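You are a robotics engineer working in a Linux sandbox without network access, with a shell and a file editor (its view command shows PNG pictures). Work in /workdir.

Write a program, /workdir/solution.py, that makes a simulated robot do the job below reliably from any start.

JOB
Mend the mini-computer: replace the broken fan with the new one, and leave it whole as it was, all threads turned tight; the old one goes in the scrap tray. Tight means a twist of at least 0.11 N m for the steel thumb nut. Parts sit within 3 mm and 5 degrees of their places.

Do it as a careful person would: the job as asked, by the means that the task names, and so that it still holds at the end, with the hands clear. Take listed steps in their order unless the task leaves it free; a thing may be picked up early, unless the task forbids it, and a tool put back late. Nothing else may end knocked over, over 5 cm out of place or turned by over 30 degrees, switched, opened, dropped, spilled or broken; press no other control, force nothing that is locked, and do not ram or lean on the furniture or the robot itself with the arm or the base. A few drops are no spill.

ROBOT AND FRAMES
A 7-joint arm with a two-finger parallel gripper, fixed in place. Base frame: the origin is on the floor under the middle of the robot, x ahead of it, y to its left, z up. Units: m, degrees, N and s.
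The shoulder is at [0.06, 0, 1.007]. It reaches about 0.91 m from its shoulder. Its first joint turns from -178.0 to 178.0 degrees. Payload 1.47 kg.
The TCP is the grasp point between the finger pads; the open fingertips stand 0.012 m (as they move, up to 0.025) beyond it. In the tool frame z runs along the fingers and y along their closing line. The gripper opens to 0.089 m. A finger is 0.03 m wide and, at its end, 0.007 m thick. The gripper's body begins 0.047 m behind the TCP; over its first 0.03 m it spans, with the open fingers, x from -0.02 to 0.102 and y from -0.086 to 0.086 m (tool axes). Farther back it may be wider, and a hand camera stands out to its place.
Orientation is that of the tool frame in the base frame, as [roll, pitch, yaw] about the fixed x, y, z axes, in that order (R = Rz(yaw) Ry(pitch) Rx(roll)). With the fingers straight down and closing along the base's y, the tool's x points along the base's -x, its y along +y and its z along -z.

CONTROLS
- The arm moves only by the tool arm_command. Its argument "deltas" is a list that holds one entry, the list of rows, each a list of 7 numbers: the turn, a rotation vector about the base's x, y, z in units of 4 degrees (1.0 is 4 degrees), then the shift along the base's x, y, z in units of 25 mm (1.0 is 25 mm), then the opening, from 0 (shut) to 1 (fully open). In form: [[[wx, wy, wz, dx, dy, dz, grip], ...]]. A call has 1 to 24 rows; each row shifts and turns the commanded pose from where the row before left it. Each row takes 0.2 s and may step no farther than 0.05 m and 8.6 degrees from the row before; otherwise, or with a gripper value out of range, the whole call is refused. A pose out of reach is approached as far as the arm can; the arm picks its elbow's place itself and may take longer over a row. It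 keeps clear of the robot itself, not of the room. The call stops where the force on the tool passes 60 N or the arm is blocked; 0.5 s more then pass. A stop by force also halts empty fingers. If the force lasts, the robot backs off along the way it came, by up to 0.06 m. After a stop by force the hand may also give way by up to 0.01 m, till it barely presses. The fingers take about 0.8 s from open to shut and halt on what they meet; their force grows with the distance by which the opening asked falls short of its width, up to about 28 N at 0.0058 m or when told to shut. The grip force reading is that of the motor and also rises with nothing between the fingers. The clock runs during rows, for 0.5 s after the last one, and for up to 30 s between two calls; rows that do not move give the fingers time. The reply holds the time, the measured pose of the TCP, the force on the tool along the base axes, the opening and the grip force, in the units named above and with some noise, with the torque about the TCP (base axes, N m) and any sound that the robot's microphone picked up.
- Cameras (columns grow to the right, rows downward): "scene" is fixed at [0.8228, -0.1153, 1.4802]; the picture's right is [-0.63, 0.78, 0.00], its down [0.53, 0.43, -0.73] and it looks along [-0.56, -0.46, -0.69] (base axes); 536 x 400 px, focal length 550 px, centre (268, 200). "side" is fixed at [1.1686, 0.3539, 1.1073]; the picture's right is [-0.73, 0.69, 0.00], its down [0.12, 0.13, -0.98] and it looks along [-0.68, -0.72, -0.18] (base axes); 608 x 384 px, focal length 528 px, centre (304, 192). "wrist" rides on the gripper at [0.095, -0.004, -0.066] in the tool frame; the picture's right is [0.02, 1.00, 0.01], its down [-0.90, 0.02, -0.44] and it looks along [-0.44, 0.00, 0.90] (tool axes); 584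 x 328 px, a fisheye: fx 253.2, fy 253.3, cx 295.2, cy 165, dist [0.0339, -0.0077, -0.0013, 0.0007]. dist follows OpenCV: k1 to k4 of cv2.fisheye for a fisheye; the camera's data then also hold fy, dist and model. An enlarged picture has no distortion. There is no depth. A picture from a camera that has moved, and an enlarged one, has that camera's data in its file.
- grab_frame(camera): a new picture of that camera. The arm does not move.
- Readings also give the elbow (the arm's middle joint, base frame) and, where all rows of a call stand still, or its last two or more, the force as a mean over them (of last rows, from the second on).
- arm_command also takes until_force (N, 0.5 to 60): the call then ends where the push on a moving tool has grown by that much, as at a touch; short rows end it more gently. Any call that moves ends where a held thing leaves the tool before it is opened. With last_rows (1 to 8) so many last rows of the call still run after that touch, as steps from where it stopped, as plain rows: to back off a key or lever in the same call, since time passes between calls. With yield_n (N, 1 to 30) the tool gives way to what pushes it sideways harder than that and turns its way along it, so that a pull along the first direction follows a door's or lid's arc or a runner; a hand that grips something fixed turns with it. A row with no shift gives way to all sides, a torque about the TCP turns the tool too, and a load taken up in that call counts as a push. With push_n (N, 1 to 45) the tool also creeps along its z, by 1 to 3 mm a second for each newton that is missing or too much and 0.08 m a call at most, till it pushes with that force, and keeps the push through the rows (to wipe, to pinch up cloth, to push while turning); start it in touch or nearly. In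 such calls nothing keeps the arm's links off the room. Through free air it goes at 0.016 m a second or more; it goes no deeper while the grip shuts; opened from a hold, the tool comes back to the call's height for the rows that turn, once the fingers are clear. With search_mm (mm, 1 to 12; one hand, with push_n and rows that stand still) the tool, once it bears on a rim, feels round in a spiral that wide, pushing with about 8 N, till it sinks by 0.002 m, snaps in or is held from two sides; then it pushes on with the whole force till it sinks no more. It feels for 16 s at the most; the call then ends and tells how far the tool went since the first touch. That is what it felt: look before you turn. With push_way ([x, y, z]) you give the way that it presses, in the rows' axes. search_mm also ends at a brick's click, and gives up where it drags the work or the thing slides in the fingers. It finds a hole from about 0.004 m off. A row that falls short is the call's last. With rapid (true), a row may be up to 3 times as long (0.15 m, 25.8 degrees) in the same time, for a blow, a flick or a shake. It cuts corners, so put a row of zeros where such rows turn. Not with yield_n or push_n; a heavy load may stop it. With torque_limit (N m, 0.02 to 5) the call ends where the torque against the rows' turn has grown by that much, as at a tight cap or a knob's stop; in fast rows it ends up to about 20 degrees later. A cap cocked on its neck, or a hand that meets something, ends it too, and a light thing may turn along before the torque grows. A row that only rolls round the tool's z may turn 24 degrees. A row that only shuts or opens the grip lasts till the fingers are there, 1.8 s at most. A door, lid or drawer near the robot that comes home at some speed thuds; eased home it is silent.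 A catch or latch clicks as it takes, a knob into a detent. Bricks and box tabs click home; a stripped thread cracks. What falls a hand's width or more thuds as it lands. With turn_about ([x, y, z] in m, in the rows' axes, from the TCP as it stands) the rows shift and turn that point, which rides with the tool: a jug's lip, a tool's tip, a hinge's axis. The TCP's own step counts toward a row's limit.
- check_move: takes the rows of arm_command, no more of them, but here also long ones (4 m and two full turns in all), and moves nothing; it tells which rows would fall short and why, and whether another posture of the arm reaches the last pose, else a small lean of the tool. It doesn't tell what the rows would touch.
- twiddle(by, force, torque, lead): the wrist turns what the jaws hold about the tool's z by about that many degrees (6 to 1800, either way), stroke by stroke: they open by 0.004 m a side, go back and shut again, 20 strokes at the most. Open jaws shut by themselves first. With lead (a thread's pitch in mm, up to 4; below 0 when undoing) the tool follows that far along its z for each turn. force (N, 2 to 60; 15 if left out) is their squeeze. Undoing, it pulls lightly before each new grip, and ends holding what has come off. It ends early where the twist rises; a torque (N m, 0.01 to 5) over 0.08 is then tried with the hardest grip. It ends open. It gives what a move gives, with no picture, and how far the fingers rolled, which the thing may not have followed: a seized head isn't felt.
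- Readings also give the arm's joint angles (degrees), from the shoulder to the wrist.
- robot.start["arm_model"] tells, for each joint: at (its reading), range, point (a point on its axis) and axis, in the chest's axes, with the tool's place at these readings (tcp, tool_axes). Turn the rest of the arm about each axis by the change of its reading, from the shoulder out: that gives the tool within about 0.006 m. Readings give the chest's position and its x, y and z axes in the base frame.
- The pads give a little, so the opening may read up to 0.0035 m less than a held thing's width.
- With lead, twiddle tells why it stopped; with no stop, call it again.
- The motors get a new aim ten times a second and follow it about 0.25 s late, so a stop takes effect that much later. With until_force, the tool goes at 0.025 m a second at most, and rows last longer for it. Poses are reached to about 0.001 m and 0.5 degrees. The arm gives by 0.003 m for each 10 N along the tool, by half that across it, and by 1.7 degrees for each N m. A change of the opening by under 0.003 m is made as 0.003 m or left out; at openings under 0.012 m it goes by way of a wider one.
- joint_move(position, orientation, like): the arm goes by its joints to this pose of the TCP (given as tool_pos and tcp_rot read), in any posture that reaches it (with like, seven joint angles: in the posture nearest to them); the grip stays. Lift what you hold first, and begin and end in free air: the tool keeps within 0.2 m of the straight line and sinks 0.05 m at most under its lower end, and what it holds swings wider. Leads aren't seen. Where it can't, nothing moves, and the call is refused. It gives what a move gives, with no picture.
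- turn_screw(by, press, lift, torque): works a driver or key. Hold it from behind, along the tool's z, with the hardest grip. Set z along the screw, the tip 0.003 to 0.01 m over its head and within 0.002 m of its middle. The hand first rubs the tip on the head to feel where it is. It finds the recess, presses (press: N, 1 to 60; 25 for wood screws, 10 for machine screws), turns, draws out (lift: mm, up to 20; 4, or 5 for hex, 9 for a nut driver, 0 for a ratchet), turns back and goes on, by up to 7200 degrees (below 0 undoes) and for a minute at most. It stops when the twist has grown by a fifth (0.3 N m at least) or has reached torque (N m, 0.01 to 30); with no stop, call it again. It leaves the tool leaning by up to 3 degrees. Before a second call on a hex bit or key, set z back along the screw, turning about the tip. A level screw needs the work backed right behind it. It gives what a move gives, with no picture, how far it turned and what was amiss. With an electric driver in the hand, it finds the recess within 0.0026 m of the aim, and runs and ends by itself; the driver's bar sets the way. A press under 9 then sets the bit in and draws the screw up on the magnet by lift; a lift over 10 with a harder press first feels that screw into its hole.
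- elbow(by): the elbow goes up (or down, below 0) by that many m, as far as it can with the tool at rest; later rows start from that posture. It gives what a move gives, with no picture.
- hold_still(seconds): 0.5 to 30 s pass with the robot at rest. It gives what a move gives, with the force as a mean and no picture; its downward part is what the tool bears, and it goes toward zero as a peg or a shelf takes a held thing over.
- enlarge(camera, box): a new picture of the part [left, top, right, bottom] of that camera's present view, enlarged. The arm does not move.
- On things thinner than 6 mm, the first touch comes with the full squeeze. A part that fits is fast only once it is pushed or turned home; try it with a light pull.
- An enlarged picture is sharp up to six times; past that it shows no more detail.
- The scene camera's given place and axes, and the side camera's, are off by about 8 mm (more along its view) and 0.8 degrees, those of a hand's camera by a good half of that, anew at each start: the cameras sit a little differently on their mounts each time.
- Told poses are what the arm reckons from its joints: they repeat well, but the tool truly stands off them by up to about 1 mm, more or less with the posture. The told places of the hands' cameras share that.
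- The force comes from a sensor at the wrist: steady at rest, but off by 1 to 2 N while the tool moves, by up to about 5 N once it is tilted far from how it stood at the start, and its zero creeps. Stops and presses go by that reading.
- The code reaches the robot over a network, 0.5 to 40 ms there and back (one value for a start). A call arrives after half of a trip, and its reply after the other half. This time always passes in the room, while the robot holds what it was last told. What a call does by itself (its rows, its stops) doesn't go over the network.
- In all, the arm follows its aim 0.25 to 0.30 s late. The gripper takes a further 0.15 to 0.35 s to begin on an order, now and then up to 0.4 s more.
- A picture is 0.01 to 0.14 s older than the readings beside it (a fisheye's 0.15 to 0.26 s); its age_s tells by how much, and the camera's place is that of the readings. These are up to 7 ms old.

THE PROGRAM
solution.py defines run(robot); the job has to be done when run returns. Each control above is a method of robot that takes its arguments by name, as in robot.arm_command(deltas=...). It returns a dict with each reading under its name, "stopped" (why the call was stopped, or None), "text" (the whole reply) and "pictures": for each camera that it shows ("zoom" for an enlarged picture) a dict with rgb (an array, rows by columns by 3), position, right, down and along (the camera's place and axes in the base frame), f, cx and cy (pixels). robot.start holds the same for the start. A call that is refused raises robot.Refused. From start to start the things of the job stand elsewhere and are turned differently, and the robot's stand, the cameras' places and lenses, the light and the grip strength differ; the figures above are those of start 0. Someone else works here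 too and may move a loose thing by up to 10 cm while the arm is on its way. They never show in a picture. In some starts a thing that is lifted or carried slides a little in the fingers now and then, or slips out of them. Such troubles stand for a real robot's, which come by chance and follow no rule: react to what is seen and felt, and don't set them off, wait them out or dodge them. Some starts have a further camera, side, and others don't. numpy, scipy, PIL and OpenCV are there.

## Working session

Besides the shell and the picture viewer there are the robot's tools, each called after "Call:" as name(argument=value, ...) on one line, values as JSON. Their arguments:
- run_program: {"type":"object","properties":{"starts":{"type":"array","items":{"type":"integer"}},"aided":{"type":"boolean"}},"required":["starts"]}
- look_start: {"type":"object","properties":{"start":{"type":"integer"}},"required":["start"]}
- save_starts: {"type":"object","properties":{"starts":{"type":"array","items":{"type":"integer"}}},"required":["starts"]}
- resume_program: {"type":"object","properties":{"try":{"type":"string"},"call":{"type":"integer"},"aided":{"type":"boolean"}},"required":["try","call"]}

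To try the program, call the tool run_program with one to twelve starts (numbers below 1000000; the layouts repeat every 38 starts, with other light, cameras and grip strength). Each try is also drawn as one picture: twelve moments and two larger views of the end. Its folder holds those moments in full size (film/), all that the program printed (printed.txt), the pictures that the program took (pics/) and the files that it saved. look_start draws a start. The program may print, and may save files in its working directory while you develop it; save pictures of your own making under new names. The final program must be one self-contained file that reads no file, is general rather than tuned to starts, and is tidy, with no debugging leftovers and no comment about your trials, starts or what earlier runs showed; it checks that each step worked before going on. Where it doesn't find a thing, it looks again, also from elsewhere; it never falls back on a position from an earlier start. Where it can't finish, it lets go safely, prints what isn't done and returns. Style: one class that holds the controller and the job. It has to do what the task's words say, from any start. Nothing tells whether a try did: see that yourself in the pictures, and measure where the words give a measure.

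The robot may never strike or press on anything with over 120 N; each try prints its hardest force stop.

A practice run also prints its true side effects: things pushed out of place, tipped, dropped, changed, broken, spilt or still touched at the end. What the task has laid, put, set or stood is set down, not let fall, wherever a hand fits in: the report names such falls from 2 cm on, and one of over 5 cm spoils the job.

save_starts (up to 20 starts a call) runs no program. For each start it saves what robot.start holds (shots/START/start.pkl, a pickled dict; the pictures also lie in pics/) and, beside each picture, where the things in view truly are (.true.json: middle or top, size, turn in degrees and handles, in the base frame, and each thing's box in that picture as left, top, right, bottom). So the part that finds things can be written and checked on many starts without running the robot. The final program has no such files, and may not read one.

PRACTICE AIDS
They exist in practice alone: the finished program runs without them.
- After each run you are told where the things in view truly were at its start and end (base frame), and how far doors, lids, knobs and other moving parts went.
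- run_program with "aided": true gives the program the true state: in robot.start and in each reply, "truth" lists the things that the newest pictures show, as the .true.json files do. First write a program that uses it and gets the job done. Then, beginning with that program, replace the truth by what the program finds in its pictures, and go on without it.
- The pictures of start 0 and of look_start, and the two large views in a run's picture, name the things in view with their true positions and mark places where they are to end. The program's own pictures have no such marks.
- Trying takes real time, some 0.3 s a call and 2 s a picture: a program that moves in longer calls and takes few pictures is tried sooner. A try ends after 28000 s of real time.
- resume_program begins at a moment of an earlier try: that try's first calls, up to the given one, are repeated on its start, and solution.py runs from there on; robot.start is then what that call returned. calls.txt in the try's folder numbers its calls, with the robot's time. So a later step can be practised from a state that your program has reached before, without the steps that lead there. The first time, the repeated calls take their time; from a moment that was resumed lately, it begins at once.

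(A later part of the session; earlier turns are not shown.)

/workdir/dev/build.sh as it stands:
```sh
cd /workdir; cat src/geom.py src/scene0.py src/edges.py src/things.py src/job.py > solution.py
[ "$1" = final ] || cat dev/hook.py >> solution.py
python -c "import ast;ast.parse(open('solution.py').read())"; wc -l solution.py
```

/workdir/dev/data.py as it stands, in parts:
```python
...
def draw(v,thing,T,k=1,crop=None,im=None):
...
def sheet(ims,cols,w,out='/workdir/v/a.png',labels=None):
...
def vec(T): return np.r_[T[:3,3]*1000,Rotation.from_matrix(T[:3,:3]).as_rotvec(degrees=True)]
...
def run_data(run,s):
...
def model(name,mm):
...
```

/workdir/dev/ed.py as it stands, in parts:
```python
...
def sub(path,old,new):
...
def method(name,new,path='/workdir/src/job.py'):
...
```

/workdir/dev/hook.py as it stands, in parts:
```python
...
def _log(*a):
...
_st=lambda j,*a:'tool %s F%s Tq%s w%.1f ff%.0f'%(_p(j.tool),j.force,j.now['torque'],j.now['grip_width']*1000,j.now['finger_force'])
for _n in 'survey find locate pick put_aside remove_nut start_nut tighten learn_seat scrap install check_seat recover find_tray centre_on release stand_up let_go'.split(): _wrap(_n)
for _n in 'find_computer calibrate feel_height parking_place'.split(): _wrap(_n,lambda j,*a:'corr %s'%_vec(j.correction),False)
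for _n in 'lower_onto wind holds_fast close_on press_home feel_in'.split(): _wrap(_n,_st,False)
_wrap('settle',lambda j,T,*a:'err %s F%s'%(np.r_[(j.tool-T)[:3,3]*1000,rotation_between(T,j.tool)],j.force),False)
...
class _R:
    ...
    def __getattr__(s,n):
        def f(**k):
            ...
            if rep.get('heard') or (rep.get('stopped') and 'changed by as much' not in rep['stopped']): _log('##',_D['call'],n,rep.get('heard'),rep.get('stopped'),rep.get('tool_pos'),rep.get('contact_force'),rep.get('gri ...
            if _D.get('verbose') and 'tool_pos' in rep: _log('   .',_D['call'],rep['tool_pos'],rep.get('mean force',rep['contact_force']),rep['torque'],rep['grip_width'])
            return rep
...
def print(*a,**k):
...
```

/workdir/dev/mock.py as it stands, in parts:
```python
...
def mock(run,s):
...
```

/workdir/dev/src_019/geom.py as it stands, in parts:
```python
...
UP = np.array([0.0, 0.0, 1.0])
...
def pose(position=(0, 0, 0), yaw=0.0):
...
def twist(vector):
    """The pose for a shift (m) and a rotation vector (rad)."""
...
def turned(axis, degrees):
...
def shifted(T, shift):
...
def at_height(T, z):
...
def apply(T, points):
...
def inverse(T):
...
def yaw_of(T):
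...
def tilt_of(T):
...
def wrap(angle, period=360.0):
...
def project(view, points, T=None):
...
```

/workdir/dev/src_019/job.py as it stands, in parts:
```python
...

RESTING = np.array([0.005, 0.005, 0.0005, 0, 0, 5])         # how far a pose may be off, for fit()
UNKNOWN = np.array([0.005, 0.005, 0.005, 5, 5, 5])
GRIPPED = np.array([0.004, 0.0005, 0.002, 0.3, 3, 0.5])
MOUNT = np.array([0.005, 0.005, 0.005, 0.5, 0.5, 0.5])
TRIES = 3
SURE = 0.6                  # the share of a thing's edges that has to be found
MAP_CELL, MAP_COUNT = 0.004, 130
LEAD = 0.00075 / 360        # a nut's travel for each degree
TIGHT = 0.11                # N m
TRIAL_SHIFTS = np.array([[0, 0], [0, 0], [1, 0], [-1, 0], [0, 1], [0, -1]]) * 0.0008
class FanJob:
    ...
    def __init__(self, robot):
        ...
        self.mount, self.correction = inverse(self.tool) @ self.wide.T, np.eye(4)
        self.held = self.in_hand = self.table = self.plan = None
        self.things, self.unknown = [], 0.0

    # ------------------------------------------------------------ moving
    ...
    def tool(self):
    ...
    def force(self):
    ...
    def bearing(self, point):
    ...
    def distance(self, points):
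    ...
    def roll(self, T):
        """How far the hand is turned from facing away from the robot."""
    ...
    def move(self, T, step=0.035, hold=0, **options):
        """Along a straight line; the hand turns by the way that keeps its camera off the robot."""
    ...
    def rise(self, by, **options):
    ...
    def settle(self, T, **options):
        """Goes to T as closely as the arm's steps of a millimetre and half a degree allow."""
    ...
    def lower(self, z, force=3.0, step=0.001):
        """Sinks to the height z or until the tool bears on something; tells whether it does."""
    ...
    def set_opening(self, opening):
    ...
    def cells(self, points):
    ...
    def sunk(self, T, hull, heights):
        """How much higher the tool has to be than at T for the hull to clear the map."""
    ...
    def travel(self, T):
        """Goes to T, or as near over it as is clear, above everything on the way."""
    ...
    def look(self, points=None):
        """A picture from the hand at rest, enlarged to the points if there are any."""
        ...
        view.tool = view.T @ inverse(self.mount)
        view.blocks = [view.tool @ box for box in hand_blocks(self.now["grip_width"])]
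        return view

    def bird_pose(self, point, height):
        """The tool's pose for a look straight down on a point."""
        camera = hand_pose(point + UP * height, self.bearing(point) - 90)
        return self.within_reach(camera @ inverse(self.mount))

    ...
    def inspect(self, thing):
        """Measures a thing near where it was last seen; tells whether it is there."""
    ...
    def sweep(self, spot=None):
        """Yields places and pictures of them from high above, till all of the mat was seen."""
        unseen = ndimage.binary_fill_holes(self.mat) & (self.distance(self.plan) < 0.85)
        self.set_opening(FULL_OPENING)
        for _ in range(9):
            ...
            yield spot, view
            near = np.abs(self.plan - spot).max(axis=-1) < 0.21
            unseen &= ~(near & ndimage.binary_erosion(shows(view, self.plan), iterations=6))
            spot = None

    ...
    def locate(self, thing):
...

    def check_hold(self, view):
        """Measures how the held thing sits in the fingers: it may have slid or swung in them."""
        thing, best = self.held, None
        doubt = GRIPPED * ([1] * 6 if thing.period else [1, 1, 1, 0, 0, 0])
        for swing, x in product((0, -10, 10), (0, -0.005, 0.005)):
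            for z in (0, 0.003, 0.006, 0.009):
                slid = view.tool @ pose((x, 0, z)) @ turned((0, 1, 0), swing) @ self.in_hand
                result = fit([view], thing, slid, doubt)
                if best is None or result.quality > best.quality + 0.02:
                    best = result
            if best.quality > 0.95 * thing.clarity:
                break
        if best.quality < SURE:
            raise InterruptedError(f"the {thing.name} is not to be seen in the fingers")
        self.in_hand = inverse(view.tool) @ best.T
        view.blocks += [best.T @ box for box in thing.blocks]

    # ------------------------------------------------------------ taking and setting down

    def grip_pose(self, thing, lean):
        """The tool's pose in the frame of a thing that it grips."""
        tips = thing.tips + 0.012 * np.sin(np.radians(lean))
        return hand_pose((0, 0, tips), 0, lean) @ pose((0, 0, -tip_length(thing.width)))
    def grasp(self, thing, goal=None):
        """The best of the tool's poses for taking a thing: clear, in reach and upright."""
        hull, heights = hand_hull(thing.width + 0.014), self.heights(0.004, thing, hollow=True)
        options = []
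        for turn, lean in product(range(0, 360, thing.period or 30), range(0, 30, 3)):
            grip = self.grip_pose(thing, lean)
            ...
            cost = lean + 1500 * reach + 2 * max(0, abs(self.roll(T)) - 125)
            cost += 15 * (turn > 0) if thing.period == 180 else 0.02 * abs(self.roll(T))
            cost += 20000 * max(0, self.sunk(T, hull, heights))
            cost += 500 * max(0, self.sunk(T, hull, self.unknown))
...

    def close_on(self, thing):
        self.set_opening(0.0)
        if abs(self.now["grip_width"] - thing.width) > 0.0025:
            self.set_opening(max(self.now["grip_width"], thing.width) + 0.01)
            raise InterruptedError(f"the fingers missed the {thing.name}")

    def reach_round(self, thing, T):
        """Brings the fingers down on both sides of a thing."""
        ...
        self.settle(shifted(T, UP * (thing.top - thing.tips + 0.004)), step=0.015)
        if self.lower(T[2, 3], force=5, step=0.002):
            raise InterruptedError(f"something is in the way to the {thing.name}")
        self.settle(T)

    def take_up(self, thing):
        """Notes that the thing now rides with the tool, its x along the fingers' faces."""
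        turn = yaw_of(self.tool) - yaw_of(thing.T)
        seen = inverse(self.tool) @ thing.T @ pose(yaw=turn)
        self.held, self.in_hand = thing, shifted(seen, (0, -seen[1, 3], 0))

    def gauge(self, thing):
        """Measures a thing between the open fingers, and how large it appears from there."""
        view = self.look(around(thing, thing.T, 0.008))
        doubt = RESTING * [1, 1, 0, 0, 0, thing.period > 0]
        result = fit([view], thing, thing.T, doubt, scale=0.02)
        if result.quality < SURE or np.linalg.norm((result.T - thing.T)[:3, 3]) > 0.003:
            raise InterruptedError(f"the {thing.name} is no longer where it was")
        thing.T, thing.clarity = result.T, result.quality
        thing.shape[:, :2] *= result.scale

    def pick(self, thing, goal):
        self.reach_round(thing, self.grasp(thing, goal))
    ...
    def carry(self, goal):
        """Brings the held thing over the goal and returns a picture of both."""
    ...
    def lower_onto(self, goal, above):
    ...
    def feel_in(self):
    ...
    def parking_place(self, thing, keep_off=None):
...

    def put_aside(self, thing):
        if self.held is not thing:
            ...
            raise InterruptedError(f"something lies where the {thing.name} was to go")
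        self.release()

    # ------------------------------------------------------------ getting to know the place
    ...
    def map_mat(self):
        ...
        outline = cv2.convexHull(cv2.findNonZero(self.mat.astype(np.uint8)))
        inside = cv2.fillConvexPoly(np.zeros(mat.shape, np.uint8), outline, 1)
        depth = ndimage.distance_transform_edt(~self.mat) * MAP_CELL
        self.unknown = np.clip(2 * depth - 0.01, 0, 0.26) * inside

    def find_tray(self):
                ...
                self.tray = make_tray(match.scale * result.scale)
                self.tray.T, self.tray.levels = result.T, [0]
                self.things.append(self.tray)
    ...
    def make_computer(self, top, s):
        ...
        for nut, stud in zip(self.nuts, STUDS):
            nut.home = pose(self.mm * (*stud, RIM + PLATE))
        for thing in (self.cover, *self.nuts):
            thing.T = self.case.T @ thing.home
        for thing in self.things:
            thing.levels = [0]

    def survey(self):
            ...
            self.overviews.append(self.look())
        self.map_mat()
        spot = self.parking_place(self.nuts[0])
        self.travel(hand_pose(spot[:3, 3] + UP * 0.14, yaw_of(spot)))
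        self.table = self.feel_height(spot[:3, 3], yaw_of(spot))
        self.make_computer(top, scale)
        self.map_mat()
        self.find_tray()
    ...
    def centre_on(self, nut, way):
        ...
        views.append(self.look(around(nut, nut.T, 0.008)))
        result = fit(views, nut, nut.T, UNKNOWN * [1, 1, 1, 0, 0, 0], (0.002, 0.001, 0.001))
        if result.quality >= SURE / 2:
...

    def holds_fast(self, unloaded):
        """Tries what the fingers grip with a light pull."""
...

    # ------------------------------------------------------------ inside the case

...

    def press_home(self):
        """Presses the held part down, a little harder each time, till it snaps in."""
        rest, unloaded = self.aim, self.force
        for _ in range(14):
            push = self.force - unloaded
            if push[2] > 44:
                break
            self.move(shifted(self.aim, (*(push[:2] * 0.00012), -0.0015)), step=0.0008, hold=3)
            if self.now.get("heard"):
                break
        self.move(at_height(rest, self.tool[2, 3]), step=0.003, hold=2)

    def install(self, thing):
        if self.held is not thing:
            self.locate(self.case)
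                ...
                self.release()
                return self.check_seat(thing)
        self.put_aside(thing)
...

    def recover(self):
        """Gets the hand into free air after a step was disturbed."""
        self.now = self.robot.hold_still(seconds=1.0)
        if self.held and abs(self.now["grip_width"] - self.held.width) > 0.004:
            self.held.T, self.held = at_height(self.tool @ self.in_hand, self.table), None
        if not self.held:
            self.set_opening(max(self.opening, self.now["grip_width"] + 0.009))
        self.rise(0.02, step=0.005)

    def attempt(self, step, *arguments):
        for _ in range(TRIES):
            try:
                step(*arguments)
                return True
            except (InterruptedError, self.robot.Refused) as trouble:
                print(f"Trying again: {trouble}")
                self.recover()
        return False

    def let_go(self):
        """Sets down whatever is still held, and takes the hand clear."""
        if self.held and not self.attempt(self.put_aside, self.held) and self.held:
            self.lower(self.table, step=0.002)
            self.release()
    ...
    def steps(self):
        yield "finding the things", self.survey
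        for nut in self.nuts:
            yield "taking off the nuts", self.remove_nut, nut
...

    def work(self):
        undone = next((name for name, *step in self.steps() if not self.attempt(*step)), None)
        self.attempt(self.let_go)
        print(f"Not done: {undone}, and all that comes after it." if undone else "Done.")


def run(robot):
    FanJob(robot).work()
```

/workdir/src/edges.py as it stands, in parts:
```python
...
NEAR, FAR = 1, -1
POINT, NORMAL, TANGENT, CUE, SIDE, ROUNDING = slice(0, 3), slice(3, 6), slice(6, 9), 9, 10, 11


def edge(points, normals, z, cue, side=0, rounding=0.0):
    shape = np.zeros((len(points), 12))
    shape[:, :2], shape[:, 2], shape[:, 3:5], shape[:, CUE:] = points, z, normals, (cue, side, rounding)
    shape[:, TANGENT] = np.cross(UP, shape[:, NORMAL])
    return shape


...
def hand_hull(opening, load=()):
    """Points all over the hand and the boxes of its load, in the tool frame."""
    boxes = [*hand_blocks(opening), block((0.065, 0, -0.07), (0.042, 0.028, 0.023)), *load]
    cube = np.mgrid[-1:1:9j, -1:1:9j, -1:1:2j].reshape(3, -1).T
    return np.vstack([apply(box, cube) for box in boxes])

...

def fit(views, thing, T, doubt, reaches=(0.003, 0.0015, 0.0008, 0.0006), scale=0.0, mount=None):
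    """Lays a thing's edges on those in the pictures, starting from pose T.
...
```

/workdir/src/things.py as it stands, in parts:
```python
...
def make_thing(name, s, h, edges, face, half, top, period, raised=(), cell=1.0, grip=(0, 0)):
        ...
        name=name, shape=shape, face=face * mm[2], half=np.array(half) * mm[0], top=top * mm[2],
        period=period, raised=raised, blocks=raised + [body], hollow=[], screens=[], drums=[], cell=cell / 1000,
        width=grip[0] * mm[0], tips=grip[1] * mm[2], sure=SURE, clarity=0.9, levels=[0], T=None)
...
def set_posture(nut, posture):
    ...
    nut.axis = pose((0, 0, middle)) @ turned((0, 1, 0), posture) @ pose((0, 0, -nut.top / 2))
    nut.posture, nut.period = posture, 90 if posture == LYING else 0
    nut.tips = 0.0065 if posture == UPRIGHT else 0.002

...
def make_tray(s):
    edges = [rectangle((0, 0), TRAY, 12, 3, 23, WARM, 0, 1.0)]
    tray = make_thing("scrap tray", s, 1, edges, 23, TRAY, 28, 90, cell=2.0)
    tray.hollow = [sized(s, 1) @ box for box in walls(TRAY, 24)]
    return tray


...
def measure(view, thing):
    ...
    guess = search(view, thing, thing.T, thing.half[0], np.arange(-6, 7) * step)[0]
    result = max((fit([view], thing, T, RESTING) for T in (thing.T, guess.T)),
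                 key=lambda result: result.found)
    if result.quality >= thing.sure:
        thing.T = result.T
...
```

```bash
cd /workdir && python - <<'EOF'
exec(open('/workdir/dev/ed.py').read())
sub(TH,'''    result = max((fit([view], thing, T, RESTING) for T in (thing.T, guess.T)),
                 key=lambda result: result.found)
''','''    stayed, went = (fit([view], thing, T, RESTING) for T in (thing.T, guess.T))
    result = went if went.found > 1.06 * stayed.found else stayed
''')
EOF
cat > /tmp/c2.py <<'EOF'
exec(open('/workdir/dev/data.py').read())
RESTING = np.array([0.005, 0.005, 0.0005, 0, 0, 5])
ims=[]
for d in sorted(glob.glob('/workdir/runs/019_start*')):
    s=d.split('start')[1]; D=run_data('019',s); row=[]
    for f in D['fits']:
        if f['name']=='case' and f['q']>0.5:
            v=D['view'](*f['views'][0]); th=model('case',f['mm']); th.T=f['T']@pose((0.0006,-0.0005,0)); measure(v,th)
            if np.linalg.norm((th.T-f['T'])[:2,3])>0.0006: print('case',s,v.n,vec(inverse(f['T'])@th.T))
        if f['name']!='scrap tray': continue
        v=D['view'](*f['views'][0]); t=[t for t in v.truth if t['name']=='scrap tray'][0]
        if f['by']=='find_tray':
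            m=search(v,make_tray(1),f['T'],0.15,np.arange(0,90,3),np.geomspace(.75,1.3,19))[0]
            r=fit([v],make_tray(m.scale),m.T,RESTING*[1,1,0,0,0,1],scale=.05); th0=make_tray(m.scale*r.scale); th0.T=r.T; q=r.quality
        else:
            measure(v,th0); q=fit([v],th0,th0.T,RESTING).quality
            if s in('10','5'): ims.append(draw(v,th0,th0.T))
        row.append('%.2f %s'%(q,((np.r_[t['centre'][:2],t['foot_top_z'][0]]-th0.T[:3,3])*1000).round(1)))
    print(s,*row)
sheet(ims,4,400)
EOF
python /tmp/c2.py
```

```text
10 1.00 [ 1.7 -0.5 -0.5] 0.97 [ 1.1 -0.5 -1.7] 0.95 [-2.8  6.9 -3.9]
11 1.00 [ 0.7 -1.  -0.3] 0.89 [-0.8 -0.8  0.8] 0.99 [-2.2  4.3  3.1]
12 1.00 [ 0.4  1.  -0.3] 0.99 [-1.1 -2.7 -0.6] 0.98 [-1.1 -2.2 -3.4]
13 1.00 [ 0.   0.2 -0.1] 0.90 [ 0.   0.8 -0.6] 0.91 [-0.2  1.2 -0.6]
14 0.75 [ 2.6  0.6 -0.1] 0.74 [-3.7  2.5 -0.2] 0.88 [-0.9  1.7  2.5]
16 1.00 [ 0.3 -1.2  0.2] 0.79 [ 0.1 -0.6  0.7] 0.88 [-0.1 -0.3  0.9] 0.99 [-1.9 -2.5  0.6] 0.84 [-2.  -0.6  2.7]
17 1.00 [ 0.8 -0.3 -1. ] 0.95 [ 0.   2.3 -1.1] 0.99 [ 0.4  5.1 -1.3]
2 1.00 [ 0.3 -0.6 -0.2] 0.99 [ 1.2  1.6 -0.9] 0.82 [ 1.1  2.6 -1.2]
31 1.00 [ 0.1 -0.1 -0.2] 0.75 [-0.1  0.1  0.1] 0.99 [-3.2  4.8  0.2]
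37 1.00 [ 1.9 -0.6  0.4] 0.91 [ 1.2 -0.7 -0.1] 1.00 [ 1.7  0.4 -0. ]
5 1.00 [ 0.6  0.1 -1.2] 0.89 [-2.4  0.2 -0.1] 0.97 [-0.   6.8  0.4]
8 1.00 [0.9 1.7 0.5]
```

View /workdir/v/a.png

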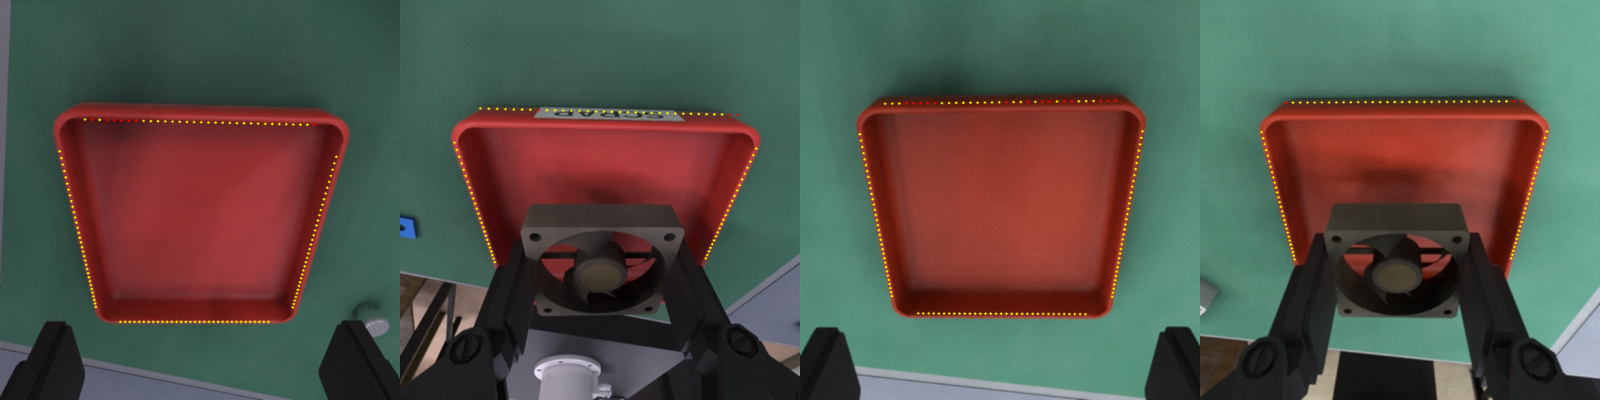

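```bash
cd /workdir && python - <<'EOF'
exec(open('/workdir/dev/ed.py').read())
sub(TH,'''    edges = [rectangle((0, 0), TRAY, 12, 3, 23, WARM, 0, 1.0)]''','''    edges = [rectangle((0, 0), TRAY, 12, 3, 23, WARM, FAR, 1.0),
             rectangle((0, 0), TRAY, 12, 3, 1, WARM, NEAR, 1.0)]''')
EOF
python /tmp/c2.py
```

```text
10 1.00 [ 1.7 -0.5 -0.5] 1.00 [-0.8 -1.1 -1.4] 1.00 [-1.8  1.  -2.3]
11 1.00 [ 0.7 -1.  -0.3] 0.90 [ 0.1 -0.1  1. ] 0.99 [ 0.6 -0.4  1.3]
12 1.00 [ 0.4  1.  -0.3] 0.99 [-2.1 -0.1 -2.7] 1.00 [-2.5  0.6 -3.6]
13 1.00 [ 0.   0.2 -0.1] 1.00 [-0.  -0.1 -0.4] 1.00 [-0.4 -0.5 -0.6]
14 0.75 [ 2.6  0.6 -0.1] 0.75 [2.2 0.3 0.4] 0.76 [ 0.2 -0.   0.7]
16 1.00 [ 0.3 -1.2  0.2] 1.00 [ 0.7 -0.1  0.8] 1.00 [ 0.3 -0.7  1.1] 1.00 [ 0.7 -0.2  0.9] 1.00 [ 0.3 -1.3  0.7]
17 1.00 [ 0.8 -0.3 -1. ] 1.00 [-0.1 -0.6 -0.9] 1.00 [ 0.  -0.7 -1.3]
2 1.00 [ 0.3 -0.6 -0.2] 1.00 [ 0.9 -1.  -0.9] 1.00 [ 0.7 -1.3 -1.2]
31 1.00 [ 0.1 -0.1 -0.2] 0.82 [0.7 0.7 0.1] 1.00 [ 0.9 -0.   0.2]
37 1.00 [ 1.9 -0.6  0.4] 0.99 [-1.5  0.5  0. ] 1.00 [-1.6  1.4 -0.2]
5 1.00 [ 0.6  0.1 -1.2] 0.75 [ 1.3  0.5 -0.1] 1.00 [ 0.5 -0.5  0.4]
8 1.00 [0.9 1.7 0.5]
```

```bash
cd /workdir && cat > /tmp/e5.py <<'EOF'
exec(open('/workdir/dev/ed.py').read())
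sub(TH,'''    tray.hollow = [sized(s, 1) @ box for box in walls(TRAY, 24)]
''','''    tray.hollow = [sized(s, 1) @ box for box in walls(TRAY, 24)]
    tray.screens = [sized(s, 1) @ box for box in walls(TRAY - 2, 20)]
''')
sub(TH,'''    stayed, went = (fit([view], thing, T, RESTING) for T in (thing.T, guess.T))
    result = went if went.found > 1.06 * stayed.found else stayed
''','''    options = [(1.0, fit([view], thing, thing.T, RESTING)), (0.94, fit([view], thing, guess.T, RESTING))]
    if thing.width:
        options.append((0.8, fit([view], thing, guess.T, ASKEW, (0.006, 0.004, *REACHES))))
    result = max(options, key=lambda option: option[0] * option[1].found)[1]
''')
sub(ED,'def fit(views, thing, T, doubt, reaches=(0.003, 0.0015, 0.0008, 0.0006), scale','def fit(views, thing, T, doubt, reaches=REACHES, scale')
sub(ED,'''slice(6, 9), 9, 10, 11
''','''slice(6, 9), 9, 10, 11

RESTING = np.array([0.005, 0.005, 0.0005, 0, 0, 5])         # how far a pose may be off, for fit()
ASKEW = np.array([0.005, 0.005, 0.005, 5, 5, 5])
GRIPPED = np.array([0.004, 0.0005, 0.002, 0.3, 3, 0.5])
MOUNT = np.array([0.005, 0.005, 0.005, 0.5, 0.5, 0.5])
REACHES = (0.003, 0.0015, 0.0008, 0.0006)
SURE = 0.6                  # the share of a thing's edges that has to be found
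''')
sub(J,'''RESTING = np.array([0.005, 0.005, 0.0005, 0, 0, 5])         # how far a pose may be off, for fit()
UNKNOWN = np.array([0.005, 0.005, 0.005, 5, 5, 5])
GRIPPED = np.array([0.004, 0.0005, 0.002, 0.3, 3, 0.5])
MOUNT = np.array([0.005, 0.005, 0.005, 0.5, 0.5, 0.5])
TRIES = 3
SURE = 0.6                  # the share of a thing's edges that has to be found
''','''TRIES = 5
''')
sub(ED,'''    boxes = [*hand_blocks(opening), block((0.065, 0, -0.07), (0.042, 0.028, 0.023)), *load]
''','''    boxes = [*hand_blocks(opening), block((0.065, 0, -0.07), (0.042, 0.028, 0.023)),
             block((0, 0, -0.2), (0.046, 0.046, 0.123)), *load]
''')
sub(J,'''        self.things, self.unknown = [], 0.0
''','''        self.things, self.unknown, self.disturbed, self.undone = [], 0.0, False, []
''')
sub(J,'''        view.blocks = [view.tool @ box for box in hand_blocks(self.now["grip_width"])]
        return view
''','''        view.blocks = [view.tool @ box for box in hand_blocks(self.now["grip_width"])]
        view.blocks += self.screens()
        return view

    def screens(self):
        return [thing.T @ box for thing in self.things for box in thing.screens]
''')
sub(J,'''        unseen = ndimage.binary_fill_holes(self.mat) & (self.distance(self.plan) < 0.85)
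''','''        unseen = self.desk & (self.distance(self.plan) < 0.85)
''')
sub(J,'''            near = np.abs(self.plan - spot).max(axis=-1) < 0.21
            unseen &= ~(near & ndimage.binary_erosion(shows(view, self.plan), iterations=6))
''','''            apart = np.abs(self.plan - spot).max(axis=-1)
            shown = ndimage.binary_erosion(shows(view, self.plan), iterations=6)
            unseen &= apart > np.where(shown, 0.21, 0.07)
''')
method('find','''
    def glints(self, view, nut):
        """Poses on the level surfaces in view at which a small spot stands out as a nut would."""
        floor = self.heights(0, nut, hollow=True)
        grid = self.plan + UP * (floor[..., None] + nut.top / 2)
        plan = colours_at(view, project(view, grid), 1.5) + 8
        odd = np.abs(np.log(plan / ndimage.median_filter(plan, (11, 11, 1)))).max(axis=2)
        score = np.subtract(*(cv2.GaussianBlur(np.minimum(odd, 0.4), (0, 0), k) for k in (1.2, 4)))
        level = ndimage.maximum_filter(floor, 5) == ndimage.minimum_filter(floor, 5)
        score *= level & shows(view, grid) & self.desk & ((self.unknown == 0) | (floor > 0))
        peaks = (score == ndimage.maximum_filter(score, 9)) & (score > 0.05)
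        return [pose(point - UP * nut.top / 2) for point in grid[peaks][np.argsort(-score[peaks])]]

    def matches(self, view, thing, spot):
        """Poses round a spot at which the view seems to show the thing, the likeliest first."""
        if thing.drums:
            return self.glints(view, thing)
        turns = np.arange(-0.5, 0.5, np.degrees(0.003 / np.hypot(*thing.half)) / thing.period)
        yaw = self.bearing(spot) if thing.T is None else yaw_of(thing.T)
        guesses = [guess for level in thing.levels for guess in search(
            view, thing, pose(spot + UP * level, yaw), 0.22, turns * thing.period, keep=3)]
        return [fit([view], thing, guess.T, RESTING).T
                for guess in sorted(guesses, key=lambda guess: -guess.score) if guess.score > 0.55]

    def find(self, thing):
        """Looks for a thing where it was last seen, and then all over the mat."""
        last = thing.T
        twins = [other.T for other in self.things
                 if other.width == thing.width and other is not thing and other.T is not None]
        for spot, view in self.sweep(None if last is None else at_height(last, self.table)[:3, 3]):
            places = [T for T in self.matches(view, thing, spot)
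                      if self.desk[tuple(self.cells(T[:3, 3]))] and all(
                          np.linalg.norm((T - twin)[:2, 3]) > 0.02 for twin in twins)]
            for thing.T in places[:3]:
                if self.inspect(thing):
                    return
                thing.T = last
        raise InterruptedError(f"the {thing.name} is not to be seen")
''')
method('check_hold','''
    def check_hold(self, view):
        """Measures how the held thing sits in the fingers: it may have slid or swung in them."""
        thing, best = self.held, None
        if self.has_lost():
            raise InterruptedError(f"the {thing.name} has slipped from the fingers")
        doubt, pads = GRIPPED * [1, 1, 1, 1, 1, thing.period > 0], pose((0, 0, 0.012))
        for swing, x in product((0, -10, 10, -22, 22), (0, -0.005, 0.005)):
            swung = pads @ turned((0, 1, 0), swing) @ inverse(pads) @ self.in_hand
            for z in (0, 0.003, 0.006, 0.009):
                result = fit([view], thing, view.tool @ pose((x, 0, z)) @ swung, doubt)
                if best is None or result.quality > best.quality + 0.02:
                    best = result
            if best.quality > 0.93 * thing.clarity:
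                break
        if best.quality >= SURE:
            self.in_hand = inverse(view.tool) @ best.T
        view.blocks += [view.tool @ self.in_hand @ box for box in thing.blocks]

    def has_lost(self):
        return self.held is not None and self.now["grip_width"] < self.held.width / 2
''')
sub(J,'''        options = []
        for turn, lean in''','''        edges, options = apply(thing.T, thing.shape[::5, POINT]), []
        for turn, lean in''')
sub(J,'''            cost += 15 * (turn > 0) if thing.period == 180 else 0.02 * abs(self.roll(T))
''','''            cost += 15 * (turn > 0) if thing.has_front else 0.02 * abs(self.roll(T))
            cost += 60 * hidden((T @ self.mount)[:3, 3], edges, self.screens()).mean()
''')
sub(TH,'period=period, raised','period=period, has_front=period == 180, raised')
sub(TH,'''    nut.posture, nut.period = posture, 90 if posture == LYING else 0
''','''    nut.posture, nut.has_front, nut.period = posture, posture == LYING, 90 * (posture == LYING)
''')
sub(J,'''    def close_on(self, thing):
        self.set_opening(0.0)
        if abs(self.now["grip_width"] - thing.width) > 0.0025:
''','''    def close_on(self, thing):
        self.unloaded = self.force[2]
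        self.set_opening(0.0)
        if not -0.003 < self.now["grip_width"] - thing.width < (0.007 if thing.drums else 0.003):
''')
sub(J,'''        if self.lower(T[2, 3], force=5, step=0.002):
            raise InterruptedError(f"something is in the way to the {thing.name}")
        self.settle(T)
''','''        if self.lower(T[2, 3], force=5, step=0.002):
            if self.tool[2, 3] > T[2, 3] + 0.0025:
                raise InterruptedError(f"something is in the way to the {thing.name}")
            T = at_height(T, self.tool[2, 3] + 0.001)
        self.settle(T)
''')
sub(J,'''        self.held, self.in_hand = thing, shifted(seen, (0, -seen[1, 3], 0))
''','''        self.held, self.in_hand = thing, shifted(seen, (0, -seen[1, 3], 0))
        if thing.drums:
            thing.axis = pose(yaw=-turn) @ thing.axis
''')
method('gauge','''
    def gauge(self, thing):
        """Measures a thing between the open fingers, and how large it appears from there."""
        view, before = self.look(around(thing, thing.T, 0.008)), thing.T
        if not measure(view, thing) or np.linalg.norm((thing.T - before)[:2, 3]) > 0.004:
            raise InterruptedError(f"the {thing.name} is no longer where it was")
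        doubt = RESTING * [1, 1, 0, 0, 0, thing.period > 0]
        result = fit([view], thing, at_height(thing.T, before[2, 3]), doubt, scale=0.02)
        thing.T, thing.clarity = result.T, result.quality
        thing.shape[:, :2] *= result.scale
''')
method('pick','''
    def seize(self, thing, T):
        self.reach_round(thing, T)
        self.gauge(thing)
        self.close_on(thing)
        self.take_up(thing)

    def holds_fast(self):
        """Tries what the fingers grip with a light pull."""
        rest = self.aim
        for _ in range(4):
            self.rise(0.001, hold=3)
            if self.force[2] < self.unloaded - 1.8:
                self.move(rest)
                return True
        return False

    def lift(self):
        """Lifts the held thing clear, but gives it back if the computer comes along."""
        rest, thing = self.aim, self.held
        self.rise(0.016, step=0.002, hold=3)
        if self.force[2] < self.unloaded - 7:
            self.move(rest, step=0.002)
            self.release((rest @ self.in_hand)[2, 3])
            raise InterruptedError(f"the {thing.name} is stuck")

    def pick(self, thing, goal):
        self.seize(thing, self.grasp(thing, goal))
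        self.lift()
''')
method('release','''
    def release(self, height):
        """Lets go of the held thing, which rests at that height, and takes the fingers clear."""
        thing, T, self.held = self.held, self.tool @ self.in_hand, None
        thing.T = pose((*T[:2, 3], height), yaw_of(T))
        self.set_opening(self.now["grip_width"] + 0.009)
        self.rise(thing.top - thing.tips + 0.008, step=0.006)
        self.travel(self.aim)
''')
method('put_aside','''
    def set_down(self, goal):
        self.check_hold(self.carry(goal))
        if self.lower_onto(goal, 0.006) > 0.003:
            self.mat &= np.linalg.norm(self.plan - goal[:3, 3], axis=-1) > 0.03
            raise InterruptedError(f"something lies where the {self.held.name} was to go")
        self.release(self.table)

    def put_aside(self, thing):
        if self.held is not thing:
            self.locate(thing)
            if thing.T[2, 3] < self.table + 0.004:
                return
        for_cover = None
        if thing.drums:
            for_cover = self.parking_place(self.cover) @ self.cover.blocks[-1]
        goal = self.parking_place(thing, for_cover)
        if self.held is not thing:
            self.pick(thing, goal)
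        self.set_down(goal)
''')
sub(J,'''        inside = cv2.fillConvexPoly(np.zeros(mat.shape, np.uint8), outline, 1)
''','''        self.desk = cv2.fillConvexPoly(np.zeros(mat.shape, np.uint8), outline, 1) > 0
''')
sub(J,'0, 0.26) * inside','0, 0.26) * self.desk')
sub(J,'self.tray.T, self.tray.levels = result.T, [0]','self.tray.T = result.T')
sub(J,'''        for thing in self.things:
            thing.levels = [0]
''','')
sub(J,'''        self.map_mat()
        self.find_tray()
        self.find(self.new_fan)
        self.map_mat()
''','''        self.map_mat()

    def find_new_fan(self):
        self.find(self.new_fan)
        self.map_mat()
''')
sub(J,'UNKNOWN * [1, 1, 1, 0, 0, 0]','ASKEW * [1, 1, 1, 0, 0, 0]')
s=open(J).read()
a=s.index('    def holds_fast(self, unloaded)'); b=s.index('    # ------------------------------------------------------------ inside the case')
s=s[:a]+'''    def on_stud(self, nut):
        off = inverse(self.case.T @ nut.home) @ nut.T
        return self.held is not nut and np.hypot(*off[:2, 3]) < 0.005 and abs(off[2, 3]) < 0.012

    def find_on_stud(self, nut):
        """Looks for the closed case and a nut; tells whether the nut is on its stud."""
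        if self.held is not nut:
            before, riders = self.cover.T, [self.case, *filter(self.on_stud, self.nuts)]
            self.locate(self.cover)
            for thing in riders:
                T = self.cover.T @ inverse(before) @ thing.T
                thing.T = pose((*T[:2, 3], thing.T[2, 3]), yaw_of(T))
            self.locate(nut)
        return self.on_stud(nut)

    def unscrew(self, nut):
        swing = self.plan_strokes(nut, nut.T[:3, 3])[1]
        for _ in range(3600 // (2 * swing)):
            self.begin_stroke(nut, 1)
            self.close_on(nut)
            self.wind(nut, 2 * swing, LEAD)
            if not self.holds_fast():
                nut.T = shifted(nut.T, UP * 0.004)
                return self.take_up(nut)
        raise InterruptedError("the nut doesn't come off")

    def remove_nut(self, nut):
        if self.find_on_stud(nut):
            self.centre_on(nut, 1)
            self.unscrew(nut)
        self.put_aside(nut)

    def tip_up(self, nut):
        """Tips a fallen nut by a quarter turn, or first lays it where that can be done."""
        T = self.grasp(nut)
        turn = wrap(yaw_of(T) - yaw_of(nut.T)) if nut.posture == LYING else 0
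        if abs(turn) > 1 or tilt_of(T) < 176:
            place = self.parking_place(nut)[:3, 3]
            self.seize(nut, T)
            self.lift()
            return self.set_down(pose(place, self.bearing(place) + turn / 2))
        self.seize(nut, T @ pose((0.008, 0, 0)))
        self.lift()
        # Only near the cover's edge is there room for the hand to lie that low.
        spots = apply(self.cover.T, self.mm * [[k * x, k * y, PLATE] for k in (1, -1)
                                               for x, y in ((70, -55), (70, 0), (0, 58))])
        tipped = turned((0, -1, 0), 78) @ pose((0, 0, -0.009))
        goals = [pose(spot + UP * 0.0105, self.bearing(spot) + turn) @ tipped
                 for spot in spots for turn in (-55, 55)]
        hull = hand_hull(nut.width + 0.009)
        heights = np.maximum(self.heights(0.008), self.unknown)
        goal = min(goals, key=lambda T: 0.01 * self.distance(T[:3, 3]) + self.sunk(
            T @ inverse(self.in_hand), hull, heights))
        self.travel(goal @ inverse(self.in_hand))
        self.lower_onto(goal, 0.008)
        self.release(spots[0, 2])

    def stand_up(self, nut):
        for _ in range(6):
            if nut.posture == UPRIGHT:
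                return
            if self.held is nut:
                self.put_aside(nut)
            else:
                self.tip_up(nut)
            self.locate(nut)
        raise InterruptedError("the nut doesn't stand up")

    def start_nut(self, nut):
        """Sets a nut on its stud and turns it till the thread has caught."""
        place = (self.case.T @ nut.home)[:3, 3]
        swing = self.plan_strokes(nut, place)[1]
        seat = pose(place, self.bearing(place) + swing)
        if self.held is not nut:
            self.pick(nut, seat)
        for shift in TRIAL_SHIFTS:
            view = self.carry(seat)
            self.check_hold(view)
            stud = fit([view], self.stud, search(view, self.stud, seat, 0.002, [0])[0].T,
                       RESTING * [1, 1, 0, 0, 0, 0], (0.0005, 0.0004))
            goal = (stud.T if stud.quality >= SURE else seat) @ pose((*shift, 0))
            self.unloaded = self.force[2]
            nut.T = shifted(goal, UP * self.lower_onto(goal, self.stud.top + 0.003))
            self.rise(-0.0008)
            self.wind(nut, -2 * swing, LEAD, pace=8)
            if self.holds_fast():
                self.held, nut.caught_at = None, nut.T[2, 3]
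                return
        self.put_aside(nut)
        raise InterruptedError("the nut's thread doesn't catch")

    def turn_hard(self, nut):
        """Turns on slowly while the pads slip, or till the twist is ample; tells the twist."""
        self.begin_stroke(nut, -1)
        unloaded, twists = self.now["torque"][2], [0.0] * 4
        self.close_on(nut)
        while len(twists) < 20 and np.mean(twists[-4:]) < 2 * TIGHT:
            self.wind(nut, -6, pace=3)
            twists.append(self.now["torque"][2] - unloaded)
        return np.mean(sorted(twists)[-4:])

    def tighten(self, nut):
        """Runs a nut down and turns it tight; tells the twist that was reached."""
        swing, twists = self.plan_strokes(nut, nut.T[:3, 3])[1], []
        for _ in range(3600 // (2 * swing)):
            self.begin_stroke(nut, -1)
            self.close_on(nut)
            if self.wind(nut, -2 * swing, LEAD, torque_limit=0.08):
                twists = [self.turn_hard(nut)]
                while 0.7 * TIGHT < twists[-1] < 1.6 * TIGHT and len(twists) < 3:
                    twists.append(self.turn_hard(nut))
                if twists[-1] > 0.7 * TIGHT:
                    return max(twists)
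        raise InterruptedError("the nut doesn't come down")

    def fasten(self, nut):
        if self.find_on_stud(nut):
            self.centre_on(nut, -1)
        else:
            self.stand_up(nut)
            self.start_nut(nut)
        reached = self.tighten(nut)
        if nut.T[2, 3] > nut.caught_at - 0.0012:
            self.unscrew(nut)
            raise InterruptedError("the nut jams in its first turns")
        if reached < TIGHT:
            self.undone.append(f"a nut took only {reached:.2f} N m before the pads slipped")
        self.take_up(nut)
        self.release(nut.T[2, 3])

'''+s[b:]
open(J,'w').write(s)
sub(J,'''            nut.home = pose(self.mm * (*stud, RIM + PLATE))
''','''            nut.home, nut.caught_at = pose(self.mm * (*stud, RIM + PLATE)), np.inf
''')
method('scrap','''
    def in_tray(self, thing):
        """Looks whether a thing lies on the tray's floor."""
        self.locate(self.tray)
        self.locate(thing)
        corners = apply(inverse(self.tray.T), around(thing, thing.T, 0))
        return np.all(np.abs(corners[:, :2]) < self.tray.half) and thing.T[2, 3] < self.table + 0.012

    def scrap(self, thing):
        if self.held is not thing and self.in_tray(thing):
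            return
        floor = self.table + 0.004
        goals = [at_height(self.tray.T, floor) @ pose(yaw=turn) for turn in range(0, 360, 90)]
        hull, heights = hand_hull(thing.width + 0.009), self.heights(0.004, self.tray)
        grip = self.grip_pose(thing, 0)
        goal = min(goals, key=lambda T: abs(self.roll(T)) + 10 * max(0, abs(self.roll(T)) - 130)
                   + 1e5 * max(0, self.sunk(T @ grip, hull, heights) + 0.002)
                   + 1e4 * max(0, self.sunk(T @ grip, hull, self.unknown)))
        if self.held is not thing:
            self.pick(thing, goal)
        self.travel(goal @ inverse(self.in_hand))
        view = self.look(around(self.tray, self.tray.T, 0.01))
        self.check_hold(view)
        within = inverse(self.tray.T) @ goal
        if not measure(view, self.tray):
            self.put_aside(thing)
            raise InterruptedError("the scrap tray is no longer where it was")
        if self.lower_onto(at_height(self.tray.T @ within, floor), 0.028) > 0.006:
            raise InterruptedError(f"the {thing.name} doesn't reach the tray's floor")
        self.release(floor)
        if not self.in_tray(thing):
            raise InterruptedError(f"the {thing.name} doesn't lie in the tray")
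''')
method('press_home','''
    def press_home(self):
        """Presses the held part down, a little harder each time; tells whether it has snapped in."""
        rest, unloaded = self.aim, self.force
        for _ in range(14):
            push = self.force - unloaded
            if push[2] > 44:
                break
            self.move(shifted(self.aim, (*(push[:2] * 0.00012), -0.0015)), step=0.0008, hold=3)
            if self.now.get("heard"):
                break
        self.move(at_height(rest, self.tool[2, 3]), step=0.003, hold=2)
        return self.holds_fast()
''')
method('install','''
    def in_place(self, thing):
        """Looks whether a part sits where it belongs."""
        if np.linalg.norm((self.cover.T - self.case.T)[:2, 3]) > 0.06:
            self.locate(self.case)
        self.locate(thing)
        off = inverse(self.case.T @ thing.home) @ thing.T
        turn = max(tilt_of(off), abs(wrap(yaw_of(off), thing.period)))
        return np.linalg.norm(off[:3, 3]) < 0.0025 and turn < 2.5

    def insert(self, thing):
        """Lowers the held part into its place; tells whether it has gone in."""
        play = 0.003 if thing is self.clamp else 0.0015
        for _ in range(4):
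            self.travel(self.case.T @ thing.home @ inverse(self.in_hand))
            view = self.look(np.vstack([around(self.case, self.case.T, 0.005)[4:],
                                        around(thing, self.tool @ self.in_hand, 0.008)]))
            self.check_hold(view)
            if thing is not self.cover and not measure(view, self.case):
                break
            self.unloaded = self.force[2]
            gap = self.lower_onto(self.case.T @ thing.home, 0.012)
            if play < gap < 0.009:
                gap -= self.feel_in()
            if gap <= play and (thing is not self.clamp or self.press_home()):
                return True
        return False

    def install(self, thing):
        if self.held is not thing:
            seated = self.in_place(thing)
            if seated and thing is not self.clamp:
                return
            self.seize(thing, self.grasp(thing, self.case.T @ thing.home))
            if seated and self.holds_fast():
                return self.release(thing.T[2, 3])
            self.lift()
        if not self.insert(thing):
            self.put_aside(thing)
            raise InterruptedError(f"the {thing.name} doesn't go in")
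        self.release((self.case.T @ thing.home)[2, 3])
        if thing is not self.clamp and not self.in_place(thing):
            raise InterruptedError(f"the {thing.name} doesn't sit in its place")
''')
method('check_seat','')
method('recover','''
    def recover(self):
        """Gets the hand into free air after a step was disturbed."""
        self.now = self.robot.hold_still(seconds=1.5)
        if self.has_lost():
            thing, T, self.held = self.held, self.tool @ self.in_hand, None
            fell_back = np.linalg.norm((T - thing.T)[:2, 3]) < 0.02 and not thing.drums
            thing.T = pose((*T[:2, 3], thing.T[2, 3] if fell_back else self.table), yaw_of(T))
            thing.levels = self.mm[2] * np.array([0, FAN_SEAT, FAN_SEAT + FAN_HEIGHT, RIM])
        if self.held:
            self.lift()
        else:
            self.set_opening(max(self.opening, self.now["grip_width"] + 0.009))
            self.rise(0.02, step=0.005)
''')
method('attempt','''
    def attempt(self, step, *arguments):
        for _ in range(TRIES):
            try:
                if self.disturbed:
                    self.recover()
                self.disturbed = False
                step(*arguments)
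                return True
            except (InterruptedError, self.robot.Refused) as trouble:
                print(f"Disturbed: {trouble}")
                self.disturbed = True
        return False
''')
sub(J,'''            self.release()
        self.set_opening(max''','''            self.release(self.table)
        self.set_opening(max''')
sub(J,'''        yield "finding the things", self.survey
''','''        yield "finding the computer", self.survey
        yield "finding the scrap tray", self.find_tray
        yield "finding the new fan", self.find_new_fan
''')
method('work','''
    def work(self):
        for name, *step in self.steps():
            if not self.attempt(*step):
                self.undone.append(f"{name}, and all that comes after it")
                break
        self.attempt(self.let_go)
        print(f"Not done: {'; '.join(self.undone)}." if self.undone else "Done.")
''')
sub(HK,"stand_up let_go'","tip_up let_go seize unscrew'")
sub(HK,"press_home feel_in'","press_home feel_in turn_hard lift in_place in_tray'")
sub(HK,'''            if _D.get('verbose')''','''            if 'out of reach' in rep['text']: _log('## REACH',_D['call'],rep.get('tool_pos'),rep.get('tcp_rot'),rep.get('joint angles'),[l for l in rep['text'].split('\\n') if 'reach' in l])
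            if _D.get('verbose')''')
EOF
python /tmp/e5.py && sh dev/build.sh && cat dev/mock.py | head -60; tail -8 src/job.py
```

```text
1633 solution.py
exec(open('/workdir/dev/data.py').read()); load_src('job')
def mock(run,s):
    "a FanJob as it stood after the survey of that run"
    D=run_data(run,s); j=FanJob(SimpleNamespace(start=pickle.load(open(f'/workdir/shots/{int(s)%38}/start.pkl','rb'))))
    p0=D['plan0']; j.table=p0[2]; j.plan=plan_grid(p0+[0.52,0.52,0],MAP_COUNT,MAP_CELL)
    j.overviews=[v for v in (D['view'](i['n']) for i in D['views'][:12]) if v.dist is not None]
    F=lambda n:[f for f in D['fits'] if f['name']==n and f['q']>0.6 and f['mm'] is not None]
    mm=F('cover')[0]['mm']; j.make_computer(at_height(F('cover')[0]['T'],j.table+58*mm[2]),mm[0]*1000)
    j.tray=make_tray(1); j.tray.T=F('scrap tray')[0]['T']; j.things.append(j.tray); j.new_fan.T=F('new fan')[0]['T']; j.map_mat()
    return j,D
def plan_picture(j):
    im=np.dstack([j.unknown*900,j.mat*90+0.,j.heights(0)*2500+(j.heights(0)>0)*80]).clip(0,255).astype(np.uint8)
    return cv2.resize(im,None,fx=2,fy=2,interpolation=0)
                self.undone.append(f"{name}, and all that comes after it")
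                break
        self.attempt(self.let_go)
        print(f"Not done: {'; '.join(self.undone)}." if self.undone else "Done.")


def run(robot):
    FanJob(robot).work()
```

```bash
cd /workdir && python - <<'EOF'
exec(open('/workdir/dev/ed.py').read())
sub(J,'''        if self.force[2] < self.unloaded - 7:''','''        if self.unloaded - self.force[2] > (7 if thing is self.cover else 4):''')
sub(J,'''        self.held = self.in_hand = self.table = self.plan = None
        self.things, self.unknown, self.disturbed, self.undone = [], 0.0, False, []
''','''        self.held, self.in_hand, self.unloaded = None, None, 0.0
        self.table = self.plan = self.mat = self.desk = None
        self.things, self.unknown, self.disturbed, self.undone = [], 0.0, False, []
''')
EOF
cat > /tmp/g1.py <<'EOF'
exec(open('/workdir/dev/mock.py').read())
for s in ('13','8'):
    j,D=mock('019',s)
    ns=sorted({f['views'][0][0] for f in D['fits'] if f['by']=='find' and f['name']=='nut'})
    for n in ns[:5]:
        v=D['view'](n); v.blocks+=j.screens(); j.nuts[0].T=j.nuts[1].T=None
        tr=[np.array(t['centre']) for t in v.truth if 'nut' in t['name']]
        t0=time.time(); G=j.glints(v,j.nuts[0])
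        print(s,n,len(tr),len(G),[round(min([np.linalg.norm((T[:3,3]-t)[:2]) for t in tr] or [9])*1000) for T in G[:8]],'%.2f'%(time.time()-t0))
# tip_up planning
for s in ('13','8','16','31','2'):
    j,D=mock('019',s); nut=j.nuts[0]; set_posture(nut,LYING); j.held=nut
    j.in_hand=inverse(j.grip_pose(nut,0)@pose((0.008,0,0)))
    spots = apply(j.cover.T, j.mm * [[k * x, k * y, PLATE] for k in (1, -1) for x, y in ((70, -55), (70, 0), (0, 58))])
    tipped = turned((0, -1, 0), 78) @ pose((0, 0, -0.009))
    goals = [pose(spot + UP * 0.0105, j.bearing(spot) + turn) @ tipped for spot in spots for turn in (-55, 55)]
    hull = hand_hull(nut.width + 0.009); heights = np.maximum(j.heights(0.008), j.unknown)
    print(s,[(round(j.sunk(T@inverse(j.in_hand),hull,heights)*1000),round(float(j.distance(T[:3,3])),2)) for T in goals])
EOF
python /tmp/g1.py
```

```text
13 569 2 34 [4, 1, 275, 114, 181, 60, 150, 362] 0.36
13 586 2 24 [88, 328, 329, 328, 342, 392, 196, 152] 0.33
13 603 2 15 [4, 141, 92, 116, 106, 133, 75, 165] 0.26
13 613 2 10 [342, 335, 617, 329, 364, 427, 335, 396] 0.29
13 637 2 34 [4, 1, 181, 275, 114, 362, 60, 254] 0.34
8 199 2 25 [198, 224, 244, 199, 165, 154, 172, 49] 0.31
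8 220 2 20 [436, 182, 120, 414, 98, 153, 196, 273] 0.28
8 233 2 28 [8, 307, 147, 196, 154, 255, 122, 68] 0.32
8 246 2 14 [208, 259, 195, 224, 310, 332, 200, 159] 0.28
8 263 2 13 [147, 211, 258, 225, 277, 307, 392, 294] 0.29
13 [(13, 0.69), (11, 0.69), (-1, 0.66), (19, 0.66), (-1, 0.57), (16, 0.57), (-1, 0.53), (-1, 0.53), (19, 0.57), (-1, 0.57), (11, 0.65), (8, 0.65)]
8 [(7, 0.65), (31, 0.65), (-1, 0.59), (31, 0.59), (-1, 0.51), (7, 0.51), (-1, 0.49), (-1, 0.49), (16, 0.55), (-1, 0.55), (16, 0.63), (16, 0.63)]
16 [(12, 0.78), (27, 0.78), (-1, 0.74), (8, 0.74), (-1, 0.66), (-1, 0.66), (-1, 0.65), (-1, 0.65), (13, 0.69), (-1, 0.69), (13, 0.76), (13, 0.76)]
31 [(-1, 0.77), (29, 0.77), (-1, 0.71), (14, 0.71), (-1, 0.66), (-1, 0.66), (7, 0.66), (-1, 0.66), (14, 0.71), (-1, 0.71), (14, 0.76), (14, 0.76)]
2 [(13, 0.75), (30, 0.75), (-1, 0.71), (30, 0.71), (-1, 0.63), (0, 0.63), (-1, 0.6), (-1, 0.6), (15, 0.65), (-1, 0.65), (15, 0.72), (15, 0.72)]
```

```bash
cd /workdir && cat > /tmp/g2.py <<'EOF'
exec(open('/workdir/dev/mock.py').read())
ims=[]
for s,n in (('8',199),('8',220),('8',246),('8',263),('13',586),('13',613)):
    j,D=mock('019',s)
    v=D['view'](n); v.blocks+=j.screens(); j.nuts[0].T=j.nuts[1].T=None
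    im=np.ascontiguousarray(v.rgb[:,:,::-1])
    for k,T in enumerate(j.glints(v,j.nuts[0])[:8]):
        p=tuple(project(v,T[:3,3]+UP*0.01).astype(int).tolist()); cv2.circle(im,p,14,(0,255,255)); cv2.putText(im,str(k),(p[0]+14,p[1]),0,0.5,(0,255,255))
    for t in v.truth:
        if 'nut' in t['name']: cv2.circle(im,tuple(project(v,t['centre']).astype(int).tolist()),20,(0,0,255))
    ims.append(im)
sheet(ims,3,500)
EOF
python /tmp/g2.py
```

```text
(no output)
```

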